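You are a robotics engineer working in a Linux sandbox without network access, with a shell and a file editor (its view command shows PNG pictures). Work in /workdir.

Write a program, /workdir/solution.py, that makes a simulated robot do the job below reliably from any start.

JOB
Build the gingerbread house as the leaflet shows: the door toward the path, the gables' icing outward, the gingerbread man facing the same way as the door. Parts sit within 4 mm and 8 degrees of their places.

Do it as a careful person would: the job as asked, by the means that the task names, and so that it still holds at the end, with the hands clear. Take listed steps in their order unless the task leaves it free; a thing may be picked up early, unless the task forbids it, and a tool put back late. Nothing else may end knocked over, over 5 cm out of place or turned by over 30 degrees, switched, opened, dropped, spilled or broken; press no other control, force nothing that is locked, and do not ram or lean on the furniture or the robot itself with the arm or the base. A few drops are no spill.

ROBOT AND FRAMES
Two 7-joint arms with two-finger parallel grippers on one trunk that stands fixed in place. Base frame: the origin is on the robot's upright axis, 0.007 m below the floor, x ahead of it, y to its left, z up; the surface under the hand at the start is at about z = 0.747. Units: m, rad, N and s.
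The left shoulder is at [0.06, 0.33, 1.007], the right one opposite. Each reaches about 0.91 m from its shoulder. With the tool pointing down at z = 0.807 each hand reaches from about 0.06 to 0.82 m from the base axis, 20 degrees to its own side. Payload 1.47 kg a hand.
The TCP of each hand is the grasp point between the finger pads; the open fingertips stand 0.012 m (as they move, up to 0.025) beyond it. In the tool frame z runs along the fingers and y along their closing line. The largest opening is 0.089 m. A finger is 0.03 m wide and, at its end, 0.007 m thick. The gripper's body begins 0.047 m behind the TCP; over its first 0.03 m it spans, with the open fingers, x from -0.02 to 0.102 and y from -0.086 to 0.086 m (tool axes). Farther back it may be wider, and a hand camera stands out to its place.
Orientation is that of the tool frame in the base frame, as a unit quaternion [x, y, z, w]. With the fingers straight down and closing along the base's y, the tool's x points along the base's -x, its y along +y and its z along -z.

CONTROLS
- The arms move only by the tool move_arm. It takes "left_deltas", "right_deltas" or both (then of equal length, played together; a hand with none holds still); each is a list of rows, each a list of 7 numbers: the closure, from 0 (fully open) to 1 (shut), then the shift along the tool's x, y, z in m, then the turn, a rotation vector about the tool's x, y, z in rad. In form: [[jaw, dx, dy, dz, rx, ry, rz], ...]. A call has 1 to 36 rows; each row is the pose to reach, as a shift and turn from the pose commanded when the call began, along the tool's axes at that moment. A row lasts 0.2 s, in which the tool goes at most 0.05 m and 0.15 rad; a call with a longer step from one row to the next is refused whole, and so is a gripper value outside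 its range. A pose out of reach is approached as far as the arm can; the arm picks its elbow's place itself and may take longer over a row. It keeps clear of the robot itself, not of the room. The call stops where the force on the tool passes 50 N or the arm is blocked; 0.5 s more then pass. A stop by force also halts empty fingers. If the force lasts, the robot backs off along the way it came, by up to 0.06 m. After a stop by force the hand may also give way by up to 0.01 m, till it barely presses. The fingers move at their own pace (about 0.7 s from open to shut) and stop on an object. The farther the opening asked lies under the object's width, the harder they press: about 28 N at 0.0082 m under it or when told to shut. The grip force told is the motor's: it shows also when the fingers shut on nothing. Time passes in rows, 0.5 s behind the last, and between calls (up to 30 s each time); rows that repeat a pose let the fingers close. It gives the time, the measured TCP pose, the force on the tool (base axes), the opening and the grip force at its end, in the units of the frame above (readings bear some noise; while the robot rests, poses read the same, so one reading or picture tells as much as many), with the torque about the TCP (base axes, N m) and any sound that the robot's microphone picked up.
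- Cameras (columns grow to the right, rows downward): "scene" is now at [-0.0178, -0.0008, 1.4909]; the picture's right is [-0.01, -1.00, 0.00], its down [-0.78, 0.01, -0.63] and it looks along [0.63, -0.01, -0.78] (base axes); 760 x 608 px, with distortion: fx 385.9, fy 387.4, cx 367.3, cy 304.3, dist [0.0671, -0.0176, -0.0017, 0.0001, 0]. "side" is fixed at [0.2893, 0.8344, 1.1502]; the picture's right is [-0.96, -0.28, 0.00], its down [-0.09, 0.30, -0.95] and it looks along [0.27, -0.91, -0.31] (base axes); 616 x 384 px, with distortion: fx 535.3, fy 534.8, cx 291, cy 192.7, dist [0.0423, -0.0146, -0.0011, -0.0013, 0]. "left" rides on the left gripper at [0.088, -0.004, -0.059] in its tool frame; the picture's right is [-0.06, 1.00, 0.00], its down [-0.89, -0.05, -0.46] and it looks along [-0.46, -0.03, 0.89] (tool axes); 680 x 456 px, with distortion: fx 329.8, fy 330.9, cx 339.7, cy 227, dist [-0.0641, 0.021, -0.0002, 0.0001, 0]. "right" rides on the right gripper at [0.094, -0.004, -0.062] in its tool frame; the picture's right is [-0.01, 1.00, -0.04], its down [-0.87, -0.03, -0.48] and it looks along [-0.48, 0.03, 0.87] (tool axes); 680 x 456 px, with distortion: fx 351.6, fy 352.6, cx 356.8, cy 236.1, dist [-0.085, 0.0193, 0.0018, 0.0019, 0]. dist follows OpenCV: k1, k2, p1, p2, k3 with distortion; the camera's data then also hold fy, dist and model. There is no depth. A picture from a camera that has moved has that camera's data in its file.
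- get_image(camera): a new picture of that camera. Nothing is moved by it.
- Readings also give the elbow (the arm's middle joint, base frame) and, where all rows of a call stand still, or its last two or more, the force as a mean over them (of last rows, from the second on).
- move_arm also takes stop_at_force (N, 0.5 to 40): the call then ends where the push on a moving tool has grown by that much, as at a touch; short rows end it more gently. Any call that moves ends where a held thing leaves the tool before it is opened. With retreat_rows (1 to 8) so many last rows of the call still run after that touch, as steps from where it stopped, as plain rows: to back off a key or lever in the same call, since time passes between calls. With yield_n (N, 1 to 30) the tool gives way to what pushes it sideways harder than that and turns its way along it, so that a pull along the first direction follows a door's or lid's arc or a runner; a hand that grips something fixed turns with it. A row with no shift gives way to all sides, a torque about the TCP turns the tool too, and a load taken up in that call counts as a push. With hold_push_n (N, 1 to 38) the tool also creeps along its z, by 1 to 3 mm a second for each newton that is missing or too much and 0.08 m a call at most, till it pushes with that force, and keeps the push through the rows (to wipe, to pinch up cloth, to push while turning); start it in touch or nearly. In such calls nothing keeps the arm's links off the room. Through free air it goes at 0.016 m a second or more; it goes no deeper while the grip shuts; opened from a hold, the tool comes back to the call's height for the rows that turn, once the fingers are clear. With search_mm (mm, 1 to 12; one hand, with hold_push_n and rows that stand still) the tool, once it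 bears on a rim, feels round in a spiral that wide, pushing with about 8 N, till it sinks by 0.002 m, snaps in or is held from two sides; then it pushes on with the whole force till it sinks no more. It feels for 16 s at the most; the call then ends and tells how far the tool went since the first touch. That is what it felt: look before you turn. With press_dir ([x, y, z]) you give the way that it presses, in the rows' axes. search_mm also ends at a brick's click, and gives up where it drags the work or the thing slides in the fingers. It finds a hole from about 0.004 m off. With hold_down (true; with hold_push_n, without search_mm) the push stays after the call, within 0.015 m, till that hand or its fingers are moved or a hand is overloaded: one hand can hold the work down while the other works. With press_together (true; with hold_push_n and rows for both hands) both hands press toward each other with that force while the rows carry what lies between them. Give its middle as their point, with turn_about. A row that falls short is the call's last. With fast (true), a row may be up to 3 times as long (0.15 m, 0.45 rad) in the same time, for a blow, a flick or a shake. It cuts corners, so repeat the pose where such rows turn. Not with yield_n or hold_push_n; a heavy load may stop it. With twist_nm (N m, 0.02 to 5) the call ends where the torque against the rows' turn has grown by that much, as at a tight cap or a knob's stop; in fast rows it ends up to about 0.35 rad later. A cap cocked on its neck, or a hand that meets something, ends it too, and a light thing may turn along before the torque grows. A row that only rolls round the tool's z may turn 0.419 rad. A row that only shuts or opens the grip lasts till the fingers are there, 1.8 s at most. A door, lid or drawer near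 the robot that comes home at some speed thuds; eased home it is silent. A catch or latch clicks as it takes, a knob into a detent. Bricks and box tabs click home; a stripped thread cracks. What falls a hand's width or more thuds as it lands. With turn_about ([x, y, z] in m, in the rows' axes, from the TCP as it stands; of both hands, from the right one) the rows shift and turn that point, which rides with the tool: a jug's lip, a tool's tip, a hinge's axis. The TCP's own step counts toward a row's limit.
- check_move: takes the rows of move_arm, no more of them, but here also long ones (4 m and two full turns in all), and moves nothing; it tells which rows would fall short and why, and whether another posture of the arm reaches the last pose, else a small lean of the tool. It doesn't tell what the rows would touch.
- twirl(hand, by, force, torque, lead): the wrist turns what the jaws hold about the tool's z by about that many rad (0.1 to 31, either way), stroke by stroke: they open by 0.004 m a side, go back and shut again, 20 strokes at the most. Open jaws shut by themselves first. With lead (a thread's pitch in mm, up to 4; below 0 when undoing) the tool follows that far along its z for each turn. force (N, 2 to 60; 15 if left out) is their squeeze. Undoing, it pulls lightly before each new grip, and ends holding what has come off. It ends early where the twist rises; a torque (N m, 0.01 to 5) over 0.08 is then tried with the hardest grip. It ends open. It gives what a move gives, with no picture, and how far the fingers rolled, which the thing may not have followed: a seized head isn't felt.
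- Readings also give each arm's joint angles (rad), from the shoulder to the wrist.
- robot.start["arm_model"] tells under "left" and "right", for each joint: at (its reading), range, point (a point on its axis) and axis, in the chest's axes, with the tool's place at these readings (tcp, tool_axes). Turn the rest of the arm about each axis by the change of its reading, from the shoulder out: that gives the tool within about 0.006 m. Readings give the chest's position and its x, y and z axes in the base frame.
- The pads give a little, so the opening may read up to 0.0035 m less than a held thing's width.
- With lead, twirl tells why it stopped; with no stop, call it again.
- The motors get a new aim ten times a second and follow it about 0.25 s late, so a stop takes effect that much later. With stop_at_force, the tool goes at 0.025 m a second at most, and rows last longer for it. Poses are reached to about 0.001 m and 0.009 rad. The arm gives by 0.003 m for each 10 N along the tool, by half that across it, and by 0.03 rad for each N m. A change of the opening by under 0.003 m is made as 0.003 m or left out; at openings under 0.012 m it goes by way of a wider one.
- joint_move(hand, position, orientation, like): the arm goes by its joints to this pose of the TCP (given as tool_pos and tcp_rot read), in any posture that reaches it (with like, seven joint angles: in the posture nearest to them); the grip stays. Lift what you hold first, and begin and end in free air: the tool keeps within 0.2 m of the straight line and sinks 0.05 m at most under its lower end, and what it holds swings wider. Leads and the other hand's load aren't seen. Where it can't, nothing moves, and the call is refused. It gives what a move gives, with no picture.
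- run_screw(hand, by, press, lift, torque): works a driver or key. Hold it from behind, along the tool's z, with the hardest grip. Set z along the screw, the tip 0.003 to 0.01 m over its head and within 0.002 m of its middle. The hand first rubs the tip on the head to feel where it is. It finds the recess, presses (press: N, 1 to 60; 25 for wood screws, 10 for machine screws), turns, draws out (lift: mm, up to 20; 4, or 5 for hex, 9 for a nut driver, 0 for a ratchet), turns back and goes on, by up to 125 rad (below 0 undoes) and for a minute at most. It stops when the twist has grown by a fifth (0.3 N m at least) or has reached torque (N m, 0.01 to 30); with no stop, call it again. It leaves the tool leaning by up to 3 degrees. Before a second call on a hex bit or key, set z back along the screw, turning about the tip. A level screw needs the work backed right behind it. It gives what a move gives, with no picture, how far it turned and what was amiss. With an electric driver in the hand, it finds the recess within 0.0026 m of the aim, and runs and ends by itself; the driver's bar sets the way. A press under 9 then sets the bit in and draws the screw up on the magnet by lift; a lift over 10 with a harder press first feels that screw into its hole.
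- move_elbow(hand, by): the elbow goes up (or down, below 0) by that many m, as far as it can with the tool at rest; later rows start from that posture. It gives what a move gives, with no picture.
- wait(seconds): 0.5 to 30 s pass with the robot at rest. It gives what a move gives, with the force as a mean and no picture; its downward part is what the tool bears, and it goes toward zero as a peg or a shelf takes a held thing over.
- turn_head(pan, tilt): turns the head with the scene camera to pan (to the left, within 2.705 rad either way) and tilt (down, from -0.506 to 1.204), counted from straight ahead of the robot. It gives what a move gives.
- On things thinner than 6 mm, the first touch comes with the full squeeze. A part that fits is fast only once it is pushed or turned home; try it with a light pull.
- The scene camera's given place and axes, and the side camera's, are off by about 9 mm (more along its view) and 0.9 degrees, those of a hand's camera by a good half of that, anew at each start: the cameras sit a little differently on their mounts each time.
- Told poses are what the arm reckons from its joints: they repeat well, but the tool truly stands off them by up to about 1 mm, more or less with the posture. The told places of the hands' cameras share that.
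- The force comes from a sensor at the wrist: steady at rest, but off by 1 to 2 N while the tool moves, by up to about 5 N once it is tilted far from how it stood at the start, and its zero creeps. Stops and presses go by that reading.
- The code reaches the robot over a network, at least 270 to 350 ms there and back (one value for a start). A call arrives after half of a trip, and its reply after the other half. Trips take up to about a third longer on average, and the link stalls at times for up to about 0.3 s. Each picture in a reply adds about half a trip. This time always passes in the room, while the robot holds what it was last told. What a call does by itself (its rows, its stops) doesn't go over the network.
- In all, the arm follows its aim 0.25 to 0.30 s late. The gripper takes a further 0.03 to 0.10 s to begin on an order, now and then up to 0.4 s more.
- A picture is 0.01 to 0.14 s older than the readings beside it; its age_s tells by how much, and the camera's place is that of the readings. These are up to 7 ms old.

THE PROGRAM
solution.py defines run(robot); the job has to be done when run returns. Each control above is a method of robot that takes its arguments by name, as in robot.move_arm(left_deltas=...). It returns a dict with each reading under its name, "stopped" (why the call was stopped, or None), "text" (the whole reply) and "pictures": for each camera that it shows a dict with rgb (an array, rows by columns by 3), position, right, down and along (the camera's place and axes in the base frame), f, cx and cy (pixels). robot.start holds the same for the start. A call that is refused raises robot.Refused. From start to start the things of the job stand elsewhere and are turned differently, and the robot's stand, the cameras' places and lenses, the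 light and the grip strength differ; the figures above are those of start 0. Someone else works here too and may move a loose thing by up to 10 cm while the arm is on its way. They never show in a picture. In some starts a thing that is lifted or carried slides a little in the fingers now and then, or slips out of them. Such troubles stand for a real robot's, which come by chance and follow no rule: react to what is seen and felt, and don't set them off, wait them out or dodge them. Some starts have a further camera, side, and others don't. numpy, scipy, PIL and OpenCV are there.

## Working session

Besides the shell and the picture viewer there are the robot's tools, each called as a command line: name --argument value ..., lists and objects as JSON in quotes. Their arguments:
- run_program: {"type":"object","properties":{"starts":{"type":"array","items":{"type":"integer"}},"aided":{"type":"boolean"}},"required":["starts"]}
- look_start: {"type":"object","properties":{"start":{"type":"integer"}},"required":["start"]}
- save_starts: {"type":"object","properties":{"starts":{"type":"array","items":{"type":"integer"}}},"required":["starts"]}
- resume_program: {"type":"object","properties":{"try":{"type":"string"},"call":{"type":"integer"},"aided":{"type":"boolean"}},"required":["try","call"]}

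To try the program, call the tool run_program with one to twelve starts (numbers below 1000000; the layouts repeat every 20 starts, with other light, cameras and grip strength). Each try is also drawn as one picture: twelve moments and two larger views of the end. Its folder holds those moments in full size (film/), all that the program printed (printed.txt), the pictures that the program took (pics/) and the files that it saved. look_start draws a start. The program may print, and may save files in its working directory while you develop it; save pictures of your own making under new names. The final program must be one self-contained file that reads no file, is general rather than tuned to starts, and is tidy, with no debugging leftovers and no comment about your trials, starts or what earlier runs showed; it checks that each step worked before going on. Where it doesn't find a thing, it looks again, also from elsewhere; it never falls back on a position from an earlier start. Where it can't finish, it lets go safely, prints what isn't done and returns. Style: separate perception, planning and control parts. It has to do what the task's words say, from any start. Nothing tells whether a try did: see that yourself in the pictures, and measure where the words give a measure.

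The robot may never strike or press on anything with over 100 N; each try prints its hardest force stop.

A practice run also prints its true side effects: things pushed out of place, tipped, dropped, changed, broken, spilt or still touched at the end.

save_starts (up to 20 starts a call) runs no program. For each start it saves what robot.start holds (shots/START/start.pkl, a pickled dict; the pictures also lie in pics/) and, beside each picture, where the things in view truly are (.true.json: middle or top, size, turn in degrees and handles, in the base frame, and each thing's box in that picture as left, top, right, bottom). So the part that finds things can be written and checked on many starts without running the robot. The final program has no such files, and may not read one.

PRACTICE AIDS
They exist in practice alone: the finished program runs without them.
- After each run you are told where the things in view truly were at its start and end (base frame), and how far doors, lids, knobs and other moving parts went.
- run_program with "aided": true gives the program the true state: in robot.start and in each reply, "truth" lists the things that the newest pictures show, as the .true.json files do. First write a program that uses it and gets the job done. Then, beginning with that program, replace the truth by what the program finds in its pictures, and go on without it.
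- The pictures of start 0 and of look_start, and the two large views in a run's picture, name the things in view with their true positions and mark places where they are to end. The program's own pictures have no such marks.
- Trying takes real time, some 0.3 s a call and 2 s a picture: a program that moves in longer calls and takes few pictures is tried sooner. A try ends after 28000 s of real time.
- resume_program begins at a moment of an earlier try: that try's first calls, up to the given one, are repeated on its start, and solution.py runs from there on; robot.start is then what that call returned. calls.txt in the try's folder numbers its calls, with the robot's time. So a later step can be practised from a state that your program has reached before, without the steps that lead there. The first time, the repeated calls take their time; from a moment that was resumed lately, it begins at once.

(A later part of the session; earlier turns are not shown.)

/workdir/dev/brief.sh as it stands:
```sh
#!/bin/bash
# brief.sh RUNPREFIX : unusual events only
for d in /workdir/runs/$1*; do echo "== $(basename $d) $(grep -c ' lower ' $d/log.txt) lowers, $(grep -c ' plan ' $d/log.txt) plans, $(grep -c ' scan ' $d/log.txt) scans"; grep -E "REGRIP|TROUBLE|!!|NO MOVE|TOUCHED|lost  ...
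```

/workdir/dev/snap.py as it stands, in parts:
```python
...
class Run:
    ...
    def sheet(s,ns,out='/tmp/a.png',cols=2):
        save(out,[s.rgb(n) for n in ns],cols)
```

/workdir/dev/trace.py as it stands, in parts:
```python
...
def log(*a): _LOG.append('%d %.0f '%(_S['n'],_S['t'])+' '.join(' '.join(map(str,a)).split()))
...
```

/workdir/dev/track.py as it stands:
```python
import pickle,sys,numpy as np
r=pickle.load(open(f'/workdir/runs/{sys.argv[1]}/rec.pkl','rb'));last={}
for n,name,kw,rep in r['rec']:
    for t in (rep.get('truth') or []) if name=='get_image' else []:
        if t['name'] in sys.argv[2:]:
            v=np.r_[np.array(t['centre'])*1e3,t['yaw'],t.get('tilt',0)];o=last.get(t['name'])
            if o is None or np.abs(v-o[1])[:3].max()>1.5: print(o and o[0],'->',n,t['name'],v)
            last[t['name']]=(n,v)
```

run_program --starts '[20,23,26,29,38,45,48,50]' --aided true

```text
start 20: the program ran to its end; ended at 2008 s after 982 calls; force stops 0; side effects: none; picture: runs/032_start20/film.png
truly, at the start (base frame, m): house base middle [0.598, 0.034, 0.759], turned 108.0 degrees; door gable middle [0.681, 0.278, 0.809], turned 93.0 degrees; window gable middle [0.633, 0.284, 0.809], turned 94.0 degrees; side wall middle [0.521, 0.275, 0.79], turned -86.0 degrees; roof panel middle [0.466, -0.208, 0.77], turned -150.0 degrees; side wall middle [0.575, 0.279, 0.79], turned 94.0 degrees; roof panel middle [0.622, -0.209, 0.77], turned -101.0 degrees; gingerbread chimney middle [0.444, -0.325, 0.772], turned 85.0 degrees; gingerbread tree middle [0.471, 0.229, 0.793], turned -86.0 degrees; gingerbread man middle [0.465, 0.313, 0.79], turned -86.0 degrees; peppermint stick middle [0.55, -0.318, 0.784], turned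 152.0 degrees; peppermint stick middle [0.611, -0.327, 0.784], turned -2.0 degrees; roof board middle [0.554, -0.238, 0.759], turned -98.0 degrees; gingerbread board middle [0.583, 0.28, 0.757], turned -86.0 degrees
truly, at the end (base frame, m): house base middle [0.598, 0.034, 0.759], turned 108.0 degrees; door gable middle [0.616, 0.039, 0.81], turned 108.0 degrees; window gable middle [0.523, 0.009, 0.81], turned -72.0 degrees; side wall middle [0.555, 0.068, 0.791], turned -163.0 degrees; roof panel middle [0.558, 0.06, 0.852], turned 108.0 degrees; side wall middle [0.583, -0.019, 0.791], turned 18.0 degrees; roof panel middle [0.582, -0.012, 0.852], turned 108.0 degrees; gingerbread chimney middle [0.569, 0.025, 0.884], turned 108.0 degrees; gingerbread tree middle [0.655, -0.045, 0.794], turned 108.0 degrees; gingerbread man middle [0.599, 0.13, 0.791], turned 108.0 degrees; peppermint stick middle [0.678, 0.022, 0.785], turned 77.0 degrees; peppermint stick middle [0.656, 0.091, 0.785], turned -158.0 degrees
door gable: injected drop
window gable: injected drop
side wall: it is not where it was
side wall: the part slipped out of the fingers
roof panel: injected drop
tree: injected drop
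peppermint stick: injected drop
peppermint stick: it is not where it was
peppermint stick: the part slipped out of the fingers
peppermint stick: it is not where it was
The gingerbread house is built.

start 23: the program ran to its end; ended at 1911 s after 881 calls; force stops 0; side effects: none; picture: runs/032_start23/film.png
truly, at the start (base frame, m): house base middle [0.479, -0.007, 0.758], turned -80.0 degrees; door gable middle [0.507, 0.231, 0.808], turned -78.0 degrees; window gable middle [0.463, 0.243, 0.808], turned -85.0 degrees; side wall middle [0.352, 0.233, 0.789], turned 95.0 degrees; roof panel middle [0.398, -0.254, 0.769], turned 108.0 degrees; side wall middle [0.383, 0.243, 0.789], turned 102.0 degrees; roof panel middle [0.534, -0.207, 0.769], turned -85.0 degrees; gingerbread chimney middle [0.401, -0.367, 0.776], turned 51.0 degrees; gingerbread tree middle [0.303, 0.186, 0.792], turned 95.0 degrees; gingerbread man middle [0.313, 0.256, 0.789], turned 102.0 degrees; peppermint stick middle [0.462, -0.327, 0.783], turned 99.0 degrees; peppermint stick middle [0.562, -0.287, 0.783], turned -38.0 degrees; gingerbread board middle [0.414, 0.239, 0.756], turned -85.0 degrees; roof board middle [0.475, -0.263, 0.758], turned -82.0 degrees
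truly, at the end (base frame, m): house base middle [0.479, -0.006, 0.758], turned -80.0 degrees; door gable middle [0.46, -0.01, 0.809], turned -80.0 degrees; window gable middle [0.557, 0.007, 0.809], turned 100.0 degrees; side wall middle [0.5, 0.044, 0.79], turned -170.0 degrees; roof panel middle [0.515, -0.039, 0.851], turned 100.0 degrees; side wall middle [0.517, -0.047, 0.79], turned -169.0 degrees; roof panel middle [0.502, 0.036, 0.851], turned -80.0 degrees; gingerbread chimney middle [0.508, 0.0, 0.883], turned -80.0 degrees; gingerbread tree middle [0.433, 0.079, 0.793], turned 101.0 degrees; gingerbread man middle [0.466, -0.103, 0.79], turned -80.0 degrees; peppermint stick middle [0.401, 0.016, 0.784], turned -111.0 degrees; peppermint stick middle [0.414, -0.055, 0.784], turned 121.0 degrees; gingerbread board middle [0.413, 0.239, 0.756], turned -85.0 degrees; roof board middle [0.475, -0.263, 0.758], turned -82.0 degrees
side wall: the part slipped out of the fingers
side wall: injected drop
roof panel: injected drop
chimney: injected drop
gingerbread man: injected drop
tree: injected drop
tree: the left arm was held up
tree: the right arm was held up
The gingerbread house is built.

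start 26: the program ran to its end; ended at 1746 s after 823 calls; force stops 0; side effects: none; picture: runs/032_start26/film.png
truly, at the start (base frame, m): house base middle [0.492, -0.096, 0.76], turned -101.0 degrees; door gable middle [0.558, 0.147, 0.81], turned -90.0 degrees; window gable middle [0.478, 0.148, 0.81], turned -90.0 degrees; side wall middle [0.381, 0.146, 0.791], turned 90.0 degrees; roof panel middle [0.371, -0.37, 0.771], turned 22.0 degrees; side wall middle [0.435, 0.147, 0.791], turned 90.0 degrees; roof panel middle [0.517, -0.346, 0.771], turned -56.0 degrees; gingerbread chimney middle [0.306, -0.442, 0.778], turned 145.0 degrees; gingerbread tree middle [0.328, 0.104, 0.794], turned 90.0 degrees; gingerbread man middle [0.328, 0.188, 0.791], turned 90.0 degrees; peppermint stick middle [0.412, -0.452, 0.785], turned 169.0 degrees; peppermint stick middle [0.506, -0.435, 0.785], turned 98.0 degrees; gingerbread board middle [0.443, 0.147, 0.758], turned -90.0 degrees; roof board middle [0.415, -0.371, 0.76], turned -90.0 degrees; gingerbread leaflet middle [0.764, -0.158, 0.881], turned -83.0 degrees
truly, at the end (base frame, m): house base middle [0.492, -0.096, 0.76], turned -101.0 degrees; door gable middle [0.473, -0.092, 0.811], turned -101.0 degrees; window gable middle [0.57, -0.112, 0.811], turned 79.0 degrees; side wall middle [0.513, -0.148, 0.792], turned -11.0 degrees; roof panel middle [0.514, -0.14, 0.853], turned -101.0 degrees; side wall middle [0.53, -0.056, 0.792], turned -11.0 degrees; roof panel middle [0.53, -0.065, 0.853], turned -101.0 degrees; gingerbread chimney middle [0.521, -0.102, 0.885], turned -101.0 degrees; gingerbread tree middle [0.481, 0.0, 0.795], turned -101.0 degrees; gingerbread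 man middle [0.444, -0.18, 0.792], turned -101.0 degrees; peppermint stick middle [0.414, -0.117, 0.786], turned -8.0 degrees; peppermint stick middle [0.428, -0.046, 0.786], turned 170.0 degrees; roof board middle [0.415, -0.371, 0.76], turned -90.0 degrees
side wall: injected drop
roof panel: injected drop
chimney: injected drop
chimney: it is not where it was
tree: injected drop
peppermint stick: injected drop
peppermint stick: injected drop
The gingerbread house is built.

start 29: the program ran to its end; ended at 2238 s after 1023 calls; force stops 0; side effects: none; picture: runs/032_start29/film.png
truly, at the start (base frame, m): house base middle [0.516, -0.011, 0.743], turned -94.0 degrees; door gable middle [0.467, 0.232, 0.793], turned 99.0 degrees; window gable middle [0.507, 0.231, 0.793], turned 90.0 degrees; side wall middle [0.356, 0.215, 0.774], turned 99.0 degrees; roof panel middle [0.417, -0.262, 0.754], turned 87.0 degrees; side wall middle [0.392, 0.212, 0.774], turned 102.0 degrees; roof panel middle [0.593, -0.267, 0.754], turned -110.0 degrees; gingerbread chimney middle [0.384, -0.346, 0.761], turned 111.0 degrees; gingerbread tree middle [0.31, 0.165, 0.777], turned 100.0 degrees; gingerbread man middle [0.297, 0.248, 0.774], turned -81.0 degrees; peppermint stick middle [0.48, -0.346, 0.768], turned 24.0 degrees; peppermint stick middle [0.559, -0.352, 0.768], turned 125.0 degrees; gingerbread board middle [0.417, 0.224, 0.741], turned -81.0 degrees; roof board middle [0.491, -0.287, 0.743], turned -84.0 degrees; gingerbread leaflet middle [0.773, 0.0, 0.864], turned -90.0 degrees
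truly, at the end (base frame, m): house base middle [0.516, -0.011, 0.743], turned -94.0 degrees; door gable middle [0.497, -0.01, 0.794], turned -93.0 degrees; window gable middle [0.595, -0.016, 0.794], turned 86.0 degrees; side wall middle [0.549, 0.033, 0.775], turned 176.0 degrees; roof panel middle [0.549, 0.025, 0.836], turned -94.0 degrees; side wall middle [0.544, -0.059, 0.775], turned 177.0 degrees; roof panel middle [0.544, -0.051, 0.836], turned 86.0 degrees; gingerbread chimney middle [0.547, -0.014, 0.867], turned -94.0 degrees; gingerbread tree middle [0.492, 0.083, 0.778], turned -94.0 degrees; gingerbread man middle [0.481, -0.102, 0.775], turned -94.0 degrees; peppermint stick middle [0.442, -0.042, 0.769], turned -45.0 degrees; peppermint stick middle [0.446, 0.03, 0.769], turned -140.0 degrees; roof board middle [0.491, -0.287, 0.743], turned -84.0 degrees; gingerbread board middle [0.417, 0.225, 0.741], turned -81.0 degrees
side wall: injected drop
side wall: injected drop
side wall: the left arm was held up
roof panel: injected drop
gingerbread man: injected drop
tree: injected drop
peppermint stick: injected drop
peppermint stick: it is not where it was
The gingerbread house is built.

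start 38: the program ran to its end; ended at 2761 s after 1247 calls; force stops 0; side effects: gb roof0 on the floor; picture: runs/032_start38/film.png
truly, at the start (base frame, m): house base middle [0.611, 0.006, 0.761], turned -75.0 degrees; door gable middle [0.653, 0.299, 0.81], turned -71.0 degrees; window gable middle [0.591, 0.277, 0.81], turned -71.0 degrees; side wall middle [0.486, 0.24, 0.792], turned 109.0 degrees; roof panel middle [0.516, -0.262, 0.771], turned 100.0 degrees; side wall middle [0.516, 0.259, 0.792], turned 111.0 degrees; roof panel middle [0.661, -0.248, 0.771], turned 100.0 degrees; gingerbread chimney middle [0.502, -0.35, 0.778], turned -177.0 degrees; gingerbread tree middle [0.422, 0.263, 0.795], turned 109.0 degrees; gingerbread man middle [0.449, 0.183, 0.792], turned 109.0 degrees; peppermint stick middle [0.593, -0.384, 0.785], turned -88.0 degrees; peppermint stick middle [0.648, -0.346, 0.785], turned -30.0 degrees; roof board middle [0.592, -0.302, 0.76], turned -80.0 degrees; gingerbread board middle [0.544, 0.261, 0.759], turned -71.0 degrees
truly, at the end (base frame, m): house base middle [0.611, 0.004, 0.761], turned -75.0 degrees; door gable middle [0.592, -0.001, 0.811], turned -76.0 degrees; window gable middle [0.688, 0.023, 0.811], turned 105.0 degrees; side wall middle [0.653, -0.034, 0.793], turned 15.0 degrees; roof panel middle [0.266, -0.168, 0.022], turned -32.0 degrees; side wall middle [0.628, 0.057, 0.793], turned -165.0 degrees; roof panel middle [0.631, 0.048, 0.854], turned 105.0 degrees; gingerbread chimney middle [0.502, -0.35, 0.778], turned -177.0 degrees; gingerbread tree middle [0.422, 0.263, 0.795], turned 109.0 degrees; gingerbread man middle [0.449, 0.183, 0.792], turned 109.0 degrees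; peppermint stick middle [0.593, -0.384, 0.785], turned -88.0 degrees; peppermint stick middle [0.648, -0.346, 0.785], turned -30.0 degrees
door gable: injected drop
window gable: injected drop
side wall: it met something on its way in
roof panel: injected drop
roof panel: the fingers missed it
roof panel: the fingers missed it
roof panel: the fingers missed it
roof panel: the fingers missed it
Stopped: not found: roof panel.
Not in place: roof panel, chimney, gingerbread man, tree, peppermint stick, peppermint stick

start 45: the program ran to its end; ended at 2252 s after 1007 calls; force stops 0; side effects: none; picture: runs/032_start45/film.png
truly, at the start (base frame, m): house base middle [0.48, 0.036, 0.749], turned -80.0 degrees; door gable middle [0.51, 0.266, 0.798], turned 96.0 degrees; window gable middle [0.445, 0.259, 0.798], turned 96.0 degrees; side wall middle [0.334, 0.246, 0.78], turned 96.0 degrees; roof panel middle [0.366, -0.233, 0.759], turned 6.0 degrees; side wall middle [0.388, 0.253, 0.78], turned 96.0 degrees; roof panel middle [0.502, -0.195, 0.759], turned -108.0 degrees; gingerbread chimney middle [0.285, -0.335, 0.753], turned -175.0 degrees; gingerbread tree middle [0.286, 0.199, 0.783], turned -84.0 degrees; gingerbread man middle [0.295, 0.284, 0.78], turned -85.0 degrees; peppermint stick middle [0.428, -0.31, 0.773], turned -159.0 degrees; peppermint stick middle [0.507, -0.293, 0.773], turned 121.0 degrees; gingerbread leaflet middle [0.744, 0.022, 0.869], turned -79.0 degrees; roof board middle [0.441, -0.231, 0.748], turned -84.0 degrees; gingerbread board middle [0.396, 0.253, 0.747], turned -84.0 degrees
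truly, at the end (base frame, m): house base middle [0.476, 0.035, 0.749], turned -79.0 degrees; door gable middle [0.457, 0.031, 0.799], turned -79.0 degrees; window gable middle [0.553, 0.05, 0.799], turned 101.0 degrees; side wall middle [0.495, 0.086, 0.781], turned 10.0 degrees; roof panel middle [0.513, 0.003, 0.842], turned 101.0 degrees; side wall middle [0.514, -0.004, 0.781], turned -168.0 degrees; roof panel middle [0.498, 0.078, 0.842], turned -79.0 degrees; gingerbread chimney middle [0.512, 0.013, 0.87], turned -82.0 degrees; gingerbread tree middle [0.428, 0.119, 0.784], turned 102.0 degrees; gingerbread man middle [0.463, -0.061, 0.781], turned -79.0 degrees; peppermint stick middle [0.428, -0.31, 0.773], turned -159.0 degrees; peppermint stick middle [0.507, -0.293, 0.773], turned 121.0 degrees; gingerbread board middle [0.394, 0.253, 0.747], turned -84.0 degrees; roof board middle [0.441, -0.231, 0.748], turned -84.0 degrees
side wall: injected drop
gingerbread man: injected drop
Stopped: not found: chimney.
Not in place: chimney, peppermint stick, peppermint stick

start 48: the program ran to its end; ended at 2381 s after 1188 calls; force stops 0; side effects: none; picture: runs/032_start48/film.png
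truly, at the start (base frame, m): house base middle [0.529, 0.058, 0.742], turned 5.0 degrees; door gable middle [0.585, 0.342, 0.792], turned -64.0 degrees; window gable middle [0.562, 0.317, 0.792], turned -63.0 degrees; side wall middle [0.444, 0.264, 0.773], turned 115.0 degrees; roof panel middle [0.456, -0.168, 0.753], turned -38.0 degrees; side wall middle [0.493, 0.287, 0.773], turned 115.0 degrees; roof panel middle [0.609, -0.147, 0.753], turned 22.0 degrees; gingerbread chimney middle [0.397, -0.276, 0.76], turned 117.0 degrees; gingerbread tree middle [0.367, 0.264, 0.776], turned 116.0 degrees; gingerbread man middle [0.414, 0.204, 0.773], turned 115.0 degrees; peppermint stick middle [0.519, -0.279, 0.767], turned 170.0 degrees; peppermint stick middle [0.57, -0.272, 0.767], turned -168.0 degrees; gingerbread board middle [0.5, 0.291, 0.74], turned -65.0 degrees; roof board middle [0.491, -0.208, 0.742], turned -75.0 degrees; gingerbread leaflet middle [0.82, -0.028, 0.863], turned -93.0 degrees
truly, at the end (base frame, m): house base middle [0.529, 0.058, 0.742], turned 5.0 degrees; door gable middle [0.531, 0.039, 0.793], turned 5.0 degrees; window gable middle [0.521, 0.137, 0.793], turned -175.0 degrees; side wall middle [0.573, 0.092, 0.774], turned 95.0 degrees; roof panel middle [0.488, 0.085, 0.835], turned 5.0 degrees; side wall middle [0.48, 0.083, 0.774], turned -85.0 degrees; roof panel middle [0.564, 0.088, 0.835], turned 5.0 degrees; gingerbread chimney middle [0.528, 0.086, 0.866], turned -175.0 degrees; gingerbread tree middle [0.386, -0.09, 0.734], turned 80.0 degrees; gingerbread man middle [0.624, 0.037, 0.774], turned 5.0 degrees; peppermint stick middle [0.519, -0.279, 0.767], turned 170.0 degrees; peppermint stick middle [0.57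, -0.272, 0.767], turned -168.0 degrees; gingerbread board middle [0.5, 0.291, 0.74], turned -64.0 degrees
door gable: injected drop
window gable: injected drop
side wall: injected drop
roof panel: the part slipped out of the fingers
roof panel: injected drop
gingerbread man: injected drop
tree: injected drop
tree: it is not where it was
tree: it is not where it was
tree: it is not where it was
tree: it is not where it was
tree: it is not where it was
tree: it is not where it was
Stopped: the tree would not go in its place.
Not in place: tree, peppermint stick, peppermint stick

start 50: the program ran to its end; ended at 1818 s after 859 calls; force stops 0; side effects: none; picture: runs/032_start50/film.png
truly, at the start (base frame, m): house base middle [0.647, -0.023, 0.757], turned -76.0 degrees; door gable middle [0.582, 0.233, 0.806], turned 101.0 degrees; window gable middle [0.646, 0.245, 0.806], turned 101.0 degrees; side wall middle [0.472, 0.212, 0.788], turned 101.0 degrees; roof panel middle [0.548, -0.27, 0.767], turned 54.0 degrees; side wall middle [0.526, 0.222, 0.788], turned 101.0 degrees; roof panel middle [0.689, -0.249, 0.767], turned 108.0 degrees; gingerbread chimney middle [0.574, -0.412, 0.774], turned 57.0 degrees; gingerbread tree middle [0.413, 0.243, 0.791], turned 101.0 degrees; gingerbread man middle [0.428, 0.161, 0.788], turned 99.0 degrees; peppermint stick middle [0.63, -0.391, 0.781], turned 173.0 degrees; peppermint stick middle [0.693, -0.359, 0.781], turned 48.0 degrees; gingerbread board middle [0.533, 0.223, 0.755], turned -79.0 degrees; roof board middle [0.627, -0.31, 0.756], turned -72.0 degrees
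truly, at the end (base frame, m): house base middle [0.647, -0.023, 0.757], turned -76.0 degrees; door gable middle [0.628, -0.027, 0.807], turned -76.0 degrees; window gable middle [0.724, -0.004, 0.807], turned 104.0 degrees; side wall middle [0.687, -0.061, 0.789], turned -166.0 degrees; roof panel middle [0.685, -0.053, 0.85], turned -76.0 degrees; side wall middle [0.666, 0.03, 0.789], turned -166.0 degrees; roof panel middle [0.668, 0.021, 0.85], turned 104.0 degrees; gingerbread chimney middle [0.616, -0.387, 0.767], turned 51.0 degrees; gingerbread tree middle [0.413, 0.243, 0.791], turned 101.0 degrees; gingerbread man middle [0.428, 0.161, 0.788], turned 99.0 degrees; peppermint stick middle [0.691, -0.464, 0.751], turned 59.0 degrees; peppermint stick middle [0.693, -0.359, 0.781], turned 48.0 degrees
window gable: injected drop
side wall: injected drop
side wall: injected drop
roof panel: injected drop
chimney: the part slipped out of the fingers
Stopped: not found: peppermint stick.
Not in place: chimney, gingerbread man, tree, peppermint stick, peppermint stick
```

```bash
cd /workdir; dev/brief.sh 032
```

```text
== 032_start20 13 lowers, 24 plans, 15 scans
233 449 TROUBLE it is not where it was
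306 583 TROUBLE the part slipped out of the fingers
617 1236 plan right tree w40 pen1.6 cost 8.7 tilt 16>60  REGRIP
759 1553 TROUBLE it is not where it was
801 1638 TROUBLE the part slipped out of the fingers
829 1675 plan left peppermint stick w0 pen0.0 cost 0.8 tilt 36>36  REGRIP
862 1766 plan left peppermint stick w55 pen1.6 cost 13.6 tilt 60>30  REGRIP
897 1854 TROUBLE it is not where it was
== 032_start23 12 lowers, 21 plans, 12 scans
167 360 TROUBLE the part slipped out of the fingers
280 572 plan right side wall w68 pen1.7 cost 13.1 tilt 15>75  REGRIP
651 1373 plan left tree w0 pen0.0 cost 0.0 tilt 0>0  REGRIP
657 1424 TROUBLE the left arm was held up
687 1489 plan right tree w0 pen0.0 cost 0.1 tilt 0>0  REGRIP
692 1507 TROUBLE the right arm was held up
723 1577 plan right tree w0 pen0.0 cost 0.1 tilt 18>18  REGRIP
== 032_start26 12 lowers, 19 plans, 10 scans
249 543 plan right side wall w68 pen2.2 cost 12.8 tilt 18>75  REGRIP
284 621 plan left side wall w8 pen0.0 cost 6.8 tilt 30>60  REGRIP
502 1069 TROUBLE it is not where it was
654 1377 TROUBLE the right arm found no way
   x2
== 032_start29 16 lowers, 24 plans, 12 scans
281 584 plan left side wall w0 pen0.0 cost 1.3 tilt 0>0  REGRIP
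314 663 plan left side wall w0 pen1.2 cost 101.3 tilt 18>18  REGRIP
321 717 TROUBLE the left arm was held up
347 754 scan [515.7 168.1 731.3] 8 lost ['side wall']
352 778 plan right side wall w68 pen1.8 cost 15.0 tilt 45>45  REGRIP
390 873 plan left side wall w8 pen0.1 cost 6.6 tilt 45>45  REGRIP
651 1466 plan right gingerbread man w48 pen1.6 cost 10.4 tilt 15>75  REGRIP
763 1696 plan right tree w28 pen1.6 cost 13.1 tilt 1>0  REGRIP
778 1718 TROUBLE the left arm found no way
   x6
931 2050 TROUBLE it is not where it was
== 032_start38 14 lowers, 22 plans, 24 scans
204 416 plan left window gable w0 pen0.0 cost 2.1 tilt 18>18  REGRIP
235 491 scan [761.4 136.2 747.9] 8 lost ['window gable']
236 491 plan left window gable w80 pen1.0 cost 13.1 tilt 1>90  REGRIP
363 786 TROUBLE it met something on its way in
538 1188 TROUBLE the left arm found no way
   x4
574 1246 plan left roof panel w71 pen1.0 cost 10.8 tilt 14>90  REGRIP
612 1327 TROUBLE the fingers missed it
   x4
751 1568 plan left roof panel w71 pen1.0 cost 8.2 tilt 0>0  REGRIP
   x6
919 1892 !! None ['heard: thud, thud']
950 1940 scan [445. 30. 747.9] 8 lost ['roof panel']
1244 2722 TROUBLE not found: roof panel
== 032_start45 21 lowers, 13 plans, 19 scans
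236 491 plan left side wall w68 pen1.1 cost 10.6 tilt 66>15  REGRIP
522 1104 plan left gingerbread man w48 pen1.6 cost 9.5 tilt 14>75  REGRIP
552 1165 TROUBLE the left arm found no way
689 1439 scan [427.9 116.4 737. ] 8 lost ['chimney']
1004 2216 TROUBLE not found: chimney
== 032_start48 20 lowers, 31 plans, 15 scans
202 412 scan [551.3 269.6 730.3] 8 lost ['side wall']
316 673 plan left side wall w8 pen0.6 cost 7.8 tilt 35>15  REGRIP
407 890 TROUBLE the part slipped out of the fingers
617 1322 plan left gingerbread man w48 pen1.6 cost 20.9 tilt 40>30  REGRIP
647 1400 plan left gingerbread man w48 pen1.5 cost 9.5 tilt 15>75  REGRIP
752 1611 plan right tree w28 pen1.6 cost 13.4 tilt 16>0  REGRIP
789 1693 plan left tree w28 pen1.6 cost 12.6 tilt 0>0  REGRIP
829 1762 TROUBLE it is not where it was
859 1813 plan left tree w28 pen1.6 cost 12.5 tilt 0>0  REGRIP
892 1875 plan right tree w40 pen1.6 cost 9.6 tilt 30>60  REGRIP
897 1882 TROUBLE it is not where it was
924 1920 plan right tree w40 pen1.6 cost 9.7 tilt 30>60  REGRIP
929 1932 TROUBLE it is not where it was
959 1984 plan right tree w40 pen1.6 cost 9.7 tilt 30>60  REGRIP
964 1991 TROUBLE it is not where it was
994 2043 plan left tree w28 pen1.6 cost 12.5 tilt 0>0  REGRIP
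1027 2105 plan right tree w40 pen1.6 cost 10.1 tilt 30>60  REGRIP
1032 2113 TROUBLE it is not where it was
1062 2163 plan left tree w28 pen1.6 cost 12.6 tilt 0>0  REGRIP
   x2
1122 2267 plan left tree w28 pen1.6 cost 12.5 tilt 0>0  REGRIP
1154 2328 plan right tree w40 pen1.6 cost 10.0 tilt 30>60  REGRIP
1159 2336 TROUBLE it is not where it was
1185 2374 TROUBLE the tree would not go in its place
== 032_start50 7 lowers, 12 plans, 19 scans
374 780 TROUBLE the left arm found no way
   x2
435 884 plan right roof panel w71 pen1.0 cost 12.6 tilt 3>90  REGRIP
511 1072 TROUBLE the part slipped out of the fingers
538 1109 scan [ 586.2 -351. 745.2] 8 lost ['peppermint stick']
856 1784 TROUBLE not found: peppermint stick
```

```bash
cd /workdir; cat > dev/lg.sh <<'E'
#!/bin/bash
awk -v a=$2 -v b=$3 '$1>=a && $1<=b' /workdir/runs/$1/log.txt | grep -v -E " stage | untwist | veto |=====|${4:-zzzz}" | sed 's/ q\[.*//' | cut -c1-160
E
chmod +x dev/lg.sh; dev/lg.sh 032_start38 490 830 'gable|wall|fixture|base'; cd dev; python3 track.py 032_start38 'roof panel' | tail -32
```

```text
490 1068 TROUBLE injected drop
520 1117 refit gingerbread man 8 0.86 [ 0.6 -0.6 -0.4][0.2 0.1 0. ] T-me [-0.8 0.9 1.3] tilt 0/0.0
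520 1117 scan [543.9 19.3 747.9] 8 lost []
520 1117 found roof panel [494.8 -1. 758.2] up [-0.0, -0.25, -0.97] 0.88 0.88 0.00
524 1156 plan right roof panel w19 pen0.8 cost 1.3 tilt 30>17 from [ 663.2 -248.9 769.3] 35s
527 1161 refit roof panel 1 0.91 [-0.2 1.1 0.1][-0.3 0. -0.2] T-me [1.4 0.9 1.7] tilt 0/0.5
529 1164 refit roof panel 1 0.98 [-0.4 0.1 0.1][0. 0.1 0.1] T-me [1.8 0.7 1.6] tilt 0/0.5
531 1169 close True 0.0185 15.5
534 1188 carry ok [628.1 60.8 915.4]
538 1188 TROUBLE the left arm found no way
542 1188 TROUBLE the left arm found no way
546 1188 TROUBLE the left arm found no way
550 1188 TROUBLE the left arm found no way
554 1201 anchor [ 0. 0.8 -0.2][ 0. 0. -0.3] slant 38
554 1201 hand 2 0.84 [ 0.9 -0.3 1.6][ 0.3 -0.1 -0.1] T-me [-0.8 0.6 -0.1] tilt 35/34.8
558 1207 anchor [-0.2 0.7 -0.3][-0. 0. -0.3] slant 38
558 1207 hand 2 0.78 [-0. 0.1 0. ][-0. -0.1 0. ] T-me [-0.5 1. -0. ] tilt 35/34.7
560 1216 lower -2.3 err [ 2. 0.1 -1.4][ 0.1 0.1 -0.2]
570 1233 refit roof panel 2 0.99 [ 1.3 -0.2 -1.7][ 0. -0. -0.3] T-me [-0.9 1. 0.8] tilt 35/35.0
574 1246 plan left roof panel w71 pen1.0 cost 10.8 tilt 14>90 from [494.8 -1. 758.2] REGRIP [433.3 38.3 809.6] 13s
578 1253 refit roof panel 1 1.22 [-0.4 0. 0. ][-0. -0. -0.2] T-me [ 0.9 1.3 -19.8] tilt 14/165.5
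580 1256 refit roof panel 1 1.25 [0.3 0.1 0. ][ 0. -0. 0.] T-me [ 0.7 1.2 -19.8] tilt 14/165.5
582 1262 close True 0.0697 15.6
585 1273 carry ok [421.9 31.8 847.4]
589 1280 hand 2 0.75 [-0.1 -3.9 1. ][-0.6 0. -0. ] T-me [ -0.6 4.6 -21.4] tilt 90/89.7
593 1285 hand 2 0.77 [ 0.1 0. -0.1][ 0. -0. 0.] T-me [ -0.7 5.1 -21.4] tilt 90/90.0
595 1294 lower -2.9 err [-0.2 -2.9 0.4][-0.1 0.1 0. ]
603 1308 refit roof panel 2 1.16 [-0.3 0.6 -0.9][-0.2 0.5 0.2] T-me [ -1. 0.9 -20.7] tilt 90/89.8
604 1308 plan left roof panel w19 pen0.8 cost 2.1 tilt 41>49 from [444.3 44.3 810.2] 6s
608 1319 refit roof panel 1 0.92 [-0.7 -0. -1.7][ 0.5 0.1 -0.4] T-me [ -0.2 0.7 -19. ] tilt 90/90.3
610 1322 refit roof panel 1 0.91 [ 0.4 -0. -0.2][ 0.1 -0.1 -0.1] T-me [ -0.7 0.7 -18.8] tilt 90/90.4
612 1327 close False 0.0137 0.2
612 1327 TROUBLE the fingers missed it
642 1377 refit gingerbread man 8 0.76 [-0.3 0.4 0.3][ 0. -0. -0.4] T-me [-0.5 0.5 1. ] tilt 0/0.0
642 1377 refit roof panel 8 0.62 [-0.7 0.5 0.9][-0.4 -0.5 0. ] T-me [ -0.2 0.4 -19.7] tilt 90/90.0
642 1377 scan [442.8 43.1 747.9] 8 lost []
643 1377 plan left roof panel w19 pen0.6 cost 2.4 tilt 30>66 from [444. 43. 810.6] 7s
646 1387 refit roof panel 1 0.73 [0.3 0. 0.4][ 0.1 -0.1 -0.1] T-me [ -0.5 0.4 -20. ] tilt 90/90.1
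648 1390 refit roof panel 1 0.68 [ 0.1 0. -0.1][-0. 0. -0.1] T-me [ -0.6 0.4 -20. ] tilt 90/90.1
650 1395 close False 0.0137 0.1
650 1395 TROUBLE the fingers missed it
677 1438 refit gingerbread man 8 0.74 [-0.3 0.3 -0.1][-0.1 -0. -0.1] T-me [-0.2 0.2 1.1] tilt 0/0.1
677 1438 refit roof panel 8 0.65 [-0.5 -0. -0.4][0. 0. 0.] T-me [ -0.1 0.3 -19.6] tilt 90/90.1
677 1438 scan [444. 43.5 747.9] 8 lost []
681 1452 plan left roof panel w19 pen0.6 cost 2.4 tilt 30>66 from [443.9 42.8 810.6] 10s
684 1457 refit roof panel 1 0.85 [ 0.1 -0.1 0.3][0.1 0.1 0.1] T-me [ -0.2 0.4 -19.8] tilt 90/90.3
686 1459 refit roof panel 1 0.82 [0.3 0. 0. ][ 0.3 -0. 0.1] T-me [ -0.4 0.2 -19.8] tilt 90/90.6
688 1464 close False 0.0137 0.0
688 1464 TROUBLE the fingers missed it
715 1507 refit gingerbread man 8 0.73 [ 0.1 -0.2 0.4][ 0.1 -0. 0.1] T-me [-0.3 0.4 0.8] tilt 0/0.1
715 1507 refit roof panel 8 0.61 [-0.2 0.1 0.1][-0.4 -0.1 -0.2] T-me [ -0.3 0.2 -19.9] tilt 90/90.1
715 1507 scan [443.9 43.3 747.9] 8 lost []
716 1507 plan left roof panel w19 pen0.8 cost 4.1 tilt 42>49 from [444.2 43.2 810.7] 6s
719 1518 refit roof panel 1 0.77 [ 0.3 -0. 0.5][-0.1 -0.2 -0. ] T-me [ -0.6 0.3 -20.4] tilt 90/90.0
721 1521 refit roof panel 1 0.80 [ 0.4 -0. 0.2][0. 0.1 0.1] T-me [ -1. 0.3 -20.6] tilt 90/90.0
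723 1526 close False 0.0137 0.1
723 1526 TROUBLE the fingers missed it
750 1568 refit gingerbread man 8 0.80 [-0.1 0.1 -0.2][-0. -0.1 0. ] T-me [-0.2 0.3 1. ] tilt 0/0.2
750 1568 refit roof panel 8 0.66 [-0.4 0.4 -0.8][0.2 0.2 0.1] T-me [ -0.5 -0.2 -19.9] tilt 90/90.2
750 1568 scan [444.4 44.1 747.9] 8 lost []
751 1568 plan left roof panel w71 pen1.0 cost 8.2 tilt 0>0 from [443.9 43.4 811.1] REGRIP [433.3 23.3 809.6] 14s
755 1581 refit roof panel 1 1.37 [ 0.4 -0. -0. ][-0.5 -0.1 0.1] T-me [ -1. 0. -19.8] tilt 90/89.7
757 1584 refit roof panel 1 1.15 [ 0. -0. -0.1][-0.1 0.1 0.1] T-me [ -1. 0.1 -19.7] tilt 90/89.6
759 1589 close True 0.0697 15.1
762 1594 carry ok [436.6 24.9 903.8]
766 1601 hand 2 0.74 [0.6 0. 0.2][ 0. -0.1 0.1] T-me [ -0.6 -0.7 -19.9] tilt 89/90.3
770 1605 hand 2 0.72 [0.2 0.1 0.1][ 0. -0.2 0.1] T-me [ -0.1 -1. -19.8] tilt 90/89.9
772 1613 lower 1.3 err [-0.3 -1.3 0.4][ 0.1 -0.1 -0. ]
780 1627 refit roof panel 2 1.14 [-0.8 -0.2 0.7][0.1 0. 0. ] T-me [ 0.1 -1.3 -19.9] tilt 90/89.9
781 1627 plan left roof panel w71 pen1.0 cost 8.2 tilt 0>0 from [445.2 31.1 809.7] REGRIP [433.3 23.3 809.6] 10s
784 1636 refit roof panel 1 1.49 [-0.2 0. -0.1][-0. 0.2 -0. ] T-me [ 0.5 -1.3 -19.9] tilt 90/89.9
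786 1638 refit roof panel 1 1.38 [ 0.3 -0. 0.2][-0.1 -0. 0. ] T-me [ 0.2 -1.3 -20.1] tilt 90/90.0
788 1644 close True 0.0697 14.9
791 1648 carry ok [436.5 24.8 904.4]
795 1655 hand 2 0.74 [ 0.1 -0.1 0.5][-0.1 -0.3 -0. ] T-me [ 0.9 -1.6 -20.4] tilt 90/90.2
799 1660 hand 2 0.87 [-0.1 0.1 0.2][0. 0.1 0. ] T-me [ 0.2 -0.9 -20.8] tilt 90/89.9
801 1668 lower 0.2 err [ 0.1 -0.2 0.3][ 0.2 -0.1 0.2]
809 1682 refit roof panel 2 1.24 [-0.3 -0.1 0.1][ 0.1 -0.3 0. ] T-me [ 1.2 -1.4 -20.4] tilt 90/89.9
810 1682 plan left roof panel w71 pen1.0 cost 8.2 tilt 0>0 from [445. 30.4 809.7] REGRIP [433.3 23.3 809.6] 15s
813 1691 refit roof panel 1 1.49 [-0.2 -0. -0.1][-0.1 0.2 -0. ] T-me [ 1.6 -1.3 -20.2] tilt 90/90.0
815 1694 refit roof panel 1 1.39 [ 0.1 0. -0. ][ 0. -0. -0.] T-me [ 1.4 -1.3 -20.2] tilt 90/90.0
817 1700 close True 0.0697 15.0
820 1704 carry ok [436.4 25.4 904.5]
824 1711 hand 2 0.80 [-0. -0.2 0.5][-0.2 0. 0.1] T-me [ 0.5 -1.4 -20.9] tilt 90/90.3
828 1715 hand 2 0.83 [-0.1 0.1 0.2][0. 0. 0.1] T-me [ 0.5 -0.8 -20.3] tilt 90/89.9
830 1724 lower 0.3 err [ 0.2 -0.3 -0.2][0.1 0.1 0.2]
1189 -> 1195 roof panel [ 266. -168.   22.  -32.    0.]
1195 -> 1195 roof panel [631.  48. 854. 105.  35.]
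1195 -> 1198 roof panel [ 266. -168.   22.  -32.    0.]
1198 -> 1198 roof panel [631.  48. 854. 105.  35.]
1198 -> 1201 roof panel [ 266. -168.   22.  -32.    0.]
1201 -> 1201 roof panel [631.  48. 854. 105.  35.]
1201 -> 1205 roof panel [ 266. -168.   22.  -32.    0.]
1205 -> 1205 roof panel [631.  48. 854. 105.  35.]
1205 -> 1208 roof panel [ 266. -168.   22.  -32.    0.]
1208 -> 1208 roof panel [631.  48. 854. 105.  35.]
1208 -> 1211 roof panel [ 266. -168.   22.  -32.    0.]
1211 -> 1211 roof panel [631.  48. 854. 105.  35.]
1211 -> 1214 roof panel [ 266. -168.   22.  -32.    0.]
1214 -> 1214 roof panel [631.  48. 854. 105.  35.]
1214 -> 1217 roof panel [ 266. -168.   22.  -32.    0.]
1217 -> 1217 roof panel [631.  48. 854. 105.  35.]
1217 -> 1222 roof panel [ 266. -168.   22.  -32.    0.]
1222 -> 1222 roof panel [631.  48. 854. 105.  35.]
1222 -> 1225 roof panel [ 266. -168.   22.  -32.    0.]
1225 -> 1225 roof panel [631.  48. 854. 105.  35.]
1225 -> 1228 roof panel [ 266. -168.   22.  -32.    0.]
1228 -> 1228 roof panel [631.  48. 854. 105.  35.]
1228 -> 1232 roof panel [ 266. -168.   22.  -32.    0.]
1232 -> 1232 roof panel [631.  48. 854. 105.  35.]
1232 -> 1235 roof panel [ 266. -168.   22.  -32.    0.]
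1235 -> 1235 roof panel [631.  48. 854. 105.  35.]
1235 -> 1238 roof panel [ 266. -168.   22.  -32.    0.]
1238 -> 1238 roof panel [631.  48. 854. 105.  35.]
1238 -> 1241 roof panel [ 266. -168.   22.  -32.    0.]
1241 -> 1241 roof panel [631.  48. 854. 105.  35.]
1241 -> 1244 roof panel [ 266. -168.   22.  -32.    0.]
1244 -> 1244 roof panel [631.  48. 854. 105.  35.]
```

```bash
cd /workdir; dev/lg.sh 032_start38 885 950 'gable|wall|fixture|base'; dev/lg.sh 032_start48 745 1030 'gable|wall|fixture|base|roof|chimney|man|stick'; cd dev; python3 - <<'E'
from snap import *
r=Run('032_start38');ns=[n for n in sorted(r.pics) if 897<n<928];print(ns);r.sheet(ns[:9],cols=3)
E
```

```text
886 1826 hand 2 0.80 [-0.1 0.1 0.3][-0. -0.1 0.1] T-me [ 0.9 -2. -20.2] tilt 90/90.0
888 1834 lower 0.2 err [-0.1 -0.2 -0.1][ 0.1 -0.2 0.3]
896 1847 refit roof panel 2 1.31 [-0.6 -0. -0.3][ 0.1 -0.2 0.1] T-me [ 1. -1.4 -20.8] tilt 90/89.9
897 1847 plan left roof panel w71 pen1.0 cost 8.2 tilt 0>0 from [444.5 30.4 809.6] REGRIP [433.3 23.3 809.6] 20s
900 1857 refit roof panel 1 1.49 [-0.1 0. -0.3][-0.1 0.2 -0. ] T-me [ 1.2 -1.4 -20.5] tilt 90/89.9
902 1859 refit roof panel 1 1.38 [ 0. -0. -0.1][-0. -0. -0.] T-me [ 1.2 -1.4 -20.5] tilt 90/90.0
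904 1865 close True 0.0697 15.3
907 1869 carry ok [436.7 25.1 904.3]
911 1876 hand 2 0.81 [ 0.2 -0.1 0.6][-0.3 -0.1 -0. ] T-me [ 0.7 -1.5 -20.8] tilt 90/90.5
915 1880 hand 2 0.85 [-0. 0.2 0.2][-0.1 -0. 0. ] T-me [ 0.8 -1. -21.2] tilt 90/90.3
917 1888 lower -0.2 err [ 0.5 0.2 -0.2][-0.2 0.1 -0. ]
919 1892 !! None ['heard: thud, thud']
925 1902 refit roof panel 2 0.05 [ 0. -0.1 0. ][-0. 0.3 0.1] T-me [ 76.4 -44.5 170.5] tilt 35/90.0
950 1940 refit gingerbread man 8 0.76 [-0.1 0.1 -0.4][ 0. -0.1 -0.1] T-me [-0.1 0.2 1.3] tilt 0/0.3
950 1940 refit roof panel 8 0.03 [-0.1 0.1 -0.1][ 0. 0. -0.] T-me [ 77.5 -44.5 170.2] tilt 35/90.0
950 1940 scan [445. 30. 747.9] 8 lost ['roof panel']
748 1593 scan [346.3 152.1 730.3] 8 lost []
748 1593 found tree [391.1 85. 740.6] up [-0.27, -0.96, -0.04] 1.12 1.12 0.00
752 1611 plan right tree w28 pen1.6 cost 13.4 tilt 16>0 from [391.1 85. 740.6] REGRIP [348.6 -83.6 734.3] 19s
756 1618 refit tree 1 1.10 [-0.6 0.1 0.2][0. 0.1 0.2] T-me [-0.4 -0.3 -0.2] tilt 93/92.2
758 1620 refit tree 1 1.06 [-0.1 0. 0.2][-0.1 -0.3 0.2] T-me [-0.3 -0.3 -0.5] tilt 93/92.2
760 1626 close True 0.0275 14.1
763 1640 carry ok [344.7 -83.4 795.2]
767 1645 hand 2 0.95 [ 0.2 0.4 -0.4][1.8 0.2 0.1] T-me [ 0.3 0.7 -0.1] tilt 91/91.8
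771 1650 hand 2 0.90 [ 0.1 0. -0. ][-0. -0.1 0. ] T-me [ 0. 0.4 -0.2] tilt 89/89.9
773 1658 lower 0.7 err [0.4 0.7 0.2][ 0. 0. -0.1]
785 1682 refit tree 2 1.44 [-0.5 -0.7 -1. ][-0.1 -0.3 -0.1] T-me [0.5 0.4 1. ] tilt 90/89.9
789 1693 plan left tree w28 pen1.6 cost 12.6 tilt 0>0 from [383.9 -90.3 733.6] REGRIP [348.6 -83.6 734.3] 12s
793 1699 refit tree 1 1.16 [ 0.2 -0. 0.2][-0.1 0.2 0.1] T-me [0.3 0.4 0.8] tilt 90/89.8
795 1702 refit tree 1 1.25 [-0.2 0. 0.1][0.1 0.1 0. ] T-me [0.5 0.4 0.7] tilt 90/89.9
797 1706 close True 0.0275 13.4
800 1711 carry ok [346.6 -82.3 796.6]
804 1715 hand 2 1.15 [-0.1 -0.1 0.1][-0.9 0.8 0.1] T-me [ 1.6 -0.3 0.5] tilt 90/89.3
808 1720 hand 2 1.16 [-0. -0. 0.][-0.1 0. 0. ] T-me [1.6 0.3 0.9] tilt 91/90.2
810 1728 lower -1.0 err [-0.4 -1. 0.4][-0.1 0.2 -0.1]
820 1746 refit tree 2 1.18 [ 0. 0.4 -0.1][ 0. -0.3 -0.1] T-me [ 1.2 -0.7 0.9] tilt 90/90.0
823 1754 plan right tree w40 pen1.6 cost 5.1 tilt 30>60 from [384.9 -90. 734.7] 10s
827 1760 refit tree 1 1.17 [ 0.2 -0. 0.8][ 0.2 0.3 -0. ] T-me [ 0.9 -0.6 0.1] tilt 90/90.2
829 1762 TROUBLE it is not where it was
855 1801 refit tree 8 1.38 [ 0.1 -0.8 -0.7][-0. -0.1 -0. ] T-me [0.9 0.2 0.8] tilt 90/90.2
855 1801 scan [385.7 -89.9 730.3] 8 lost []
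859 1813 plan left tree w28 pen1.6 cost 12.5 tilt 0>0 from [385. -89.7 733.8] REGRIP [348.6 -83.6 734.3] 10s
862 1819 refit tree 1 1.22 [-0.2 0. 0.2][-0.1 0.1 0. ] T-me [1.1 0.2 0.6] tilt 90/90.1
864 1821 refit tree 1 1.28 [0.1 0. 0.3][0. 0. 0.] T-me [1. 0.2 0.3] tilt 90/90.1
866 1826 close True 0.0275 13.1
869 1831 carry ok [346.3 -82.8 796.5]
873 1835 hand 2 1.17 [-0.3 -0.3 -0.2][-0.9 0.4 0. ] T-me [1.3 0.5 1.1] tilt 90/89.2
877 1840 hand 2 1.18 [-0. -0. 0.][-0.1 0.1 0. ] T-me [1. 0.1 1.3] tilt 91/90.3
879 1848 lower -1.1 err [-0.6 -1.1 0.2][-0.2 0.2 0.1]
889 1866 refit tree 2 1.23 [ 0.2 -0.2 -0.2][-0. -0. 0.] T-me [-0. -0. 1.1] tilt 90/90.0
892 1875 plan right tree w40 pen1.6 cost 9.6 tilt 30>60 from [384.9 -89.8 734. ] REGRIP [385. -90. 730.3] 11s
895 1880 refit tree 1 1.29 [ 0.1 -0. 0.3][0.1 0. 0. ] T-me [-0.1 0. 0.8] tilt 90/90.1
897 1882 TROUBLE it is not where it was
923 1920 refit tree 8 1.36 [-0.3 -0.1 -0.4][ 0. 0. -0.1] T-me [0.2 0.1 1.2] tilt 90/90.1
923 1920 scan [385.2 -89.8 730.3] 8 lost []
924 1920 plan right tree w40 pen1.6 cost 9.7 tilt 30>60 from [384.8 -90. 733.9] REGRIP [385. -90. 730.3] 10s
927 1929 refit tree 1 1.29 [ 0.2 -0. 0.2][ 0. 0.1 -0. ] T-me [0. 0.1 1.1] tilt 90/90.2
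929 1932 TROUBLE it is not where it was
955 1970 refit tree 8 1.36 [ 0. 0. -0.3][-0. -0.1 -0. ] T-me [0. 0.1 1.4] tilt 90/90.1
955 1970 scan [385. -89.8 730.3] 8 lost []
959 1984 plan right tree w40 pen1.6 cost 9.7 tilt 30>60 from [384.6 -89.8 733.9] REGRIP [385. -90. 730.3] 13s
962 1988 refit tree 1 1.33 [ 0.1 -0. 0.3][0.1 0.1 0. ] T-me [-0.1 0.1 1.1] tilt 90/90.2
964 1991 TROUBLE it is not where it was
990 2029 refit tree 8 1.37 [-0. -0.1 -0.3][-0. -0. -0.] T-me [-0. 0.2 1.4] tilt 90/90.2
990 2029 scan [384.9 -89.7 730.3] 8 lost []
994 2043 plan left tree w28 pen1.6 cost 12.5 tilt 0>0 from [384.6 -89.8 733.8] REGRIP [348.6 -83.6 734.3] 12s
997 2048 refit tree 1 1.12 [-0.1 -0. 0.2][-0. 0.3 0.1] T-me [0.1 0.2 1.2] tilt 90/90.1
999 2051 refit tree 1 1.12 [-0. -0. -0.][-0.1 -0.2 0.1] T-me [0.1 0.2 1.2] tilt 90/90.0
1001 2056 close True 0.0275 13.8
1004 2061 carry ok [345.4 -83.2 795.9]
1008 2065 hand 2 1.27 [0.1 0.9 0.6][ 2. -0.7 0. ] T-me [0.7 0. 0.9] tilt 89/91.9
1012 2070 hand 2 1.23 [0. 0.1 0. ][0. 0. 0.] T-me [ 0.1 -0.2 0.4] tilt 88/90.3
1014 2077 lower 1.7 err [0.2 1.7 0.2][ 0.2 -0.2 0.1]
1024 2096 refit tree 2 1.23 [-0.2 -0.3 0.1][-0.2 -0.6 0.1] T-me [0.4 0.1 0.9] tilt 90/89.8
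1027 2105 plan right tree w40 pen1.6 cost 10.1 tilt 30>60 from [385.1 -90.2 733.9] REGRIP [385. -90. 730.3] 10s
1030 2110 refit tree 1 1.32 [-0.1 -0. 0.1][ 0.1 -0.2 0.1] T-me [0.5 0.1 0.8] tilt 90/89.8
[900, 902, 910, 911, 914, 915, 920, 925]
```

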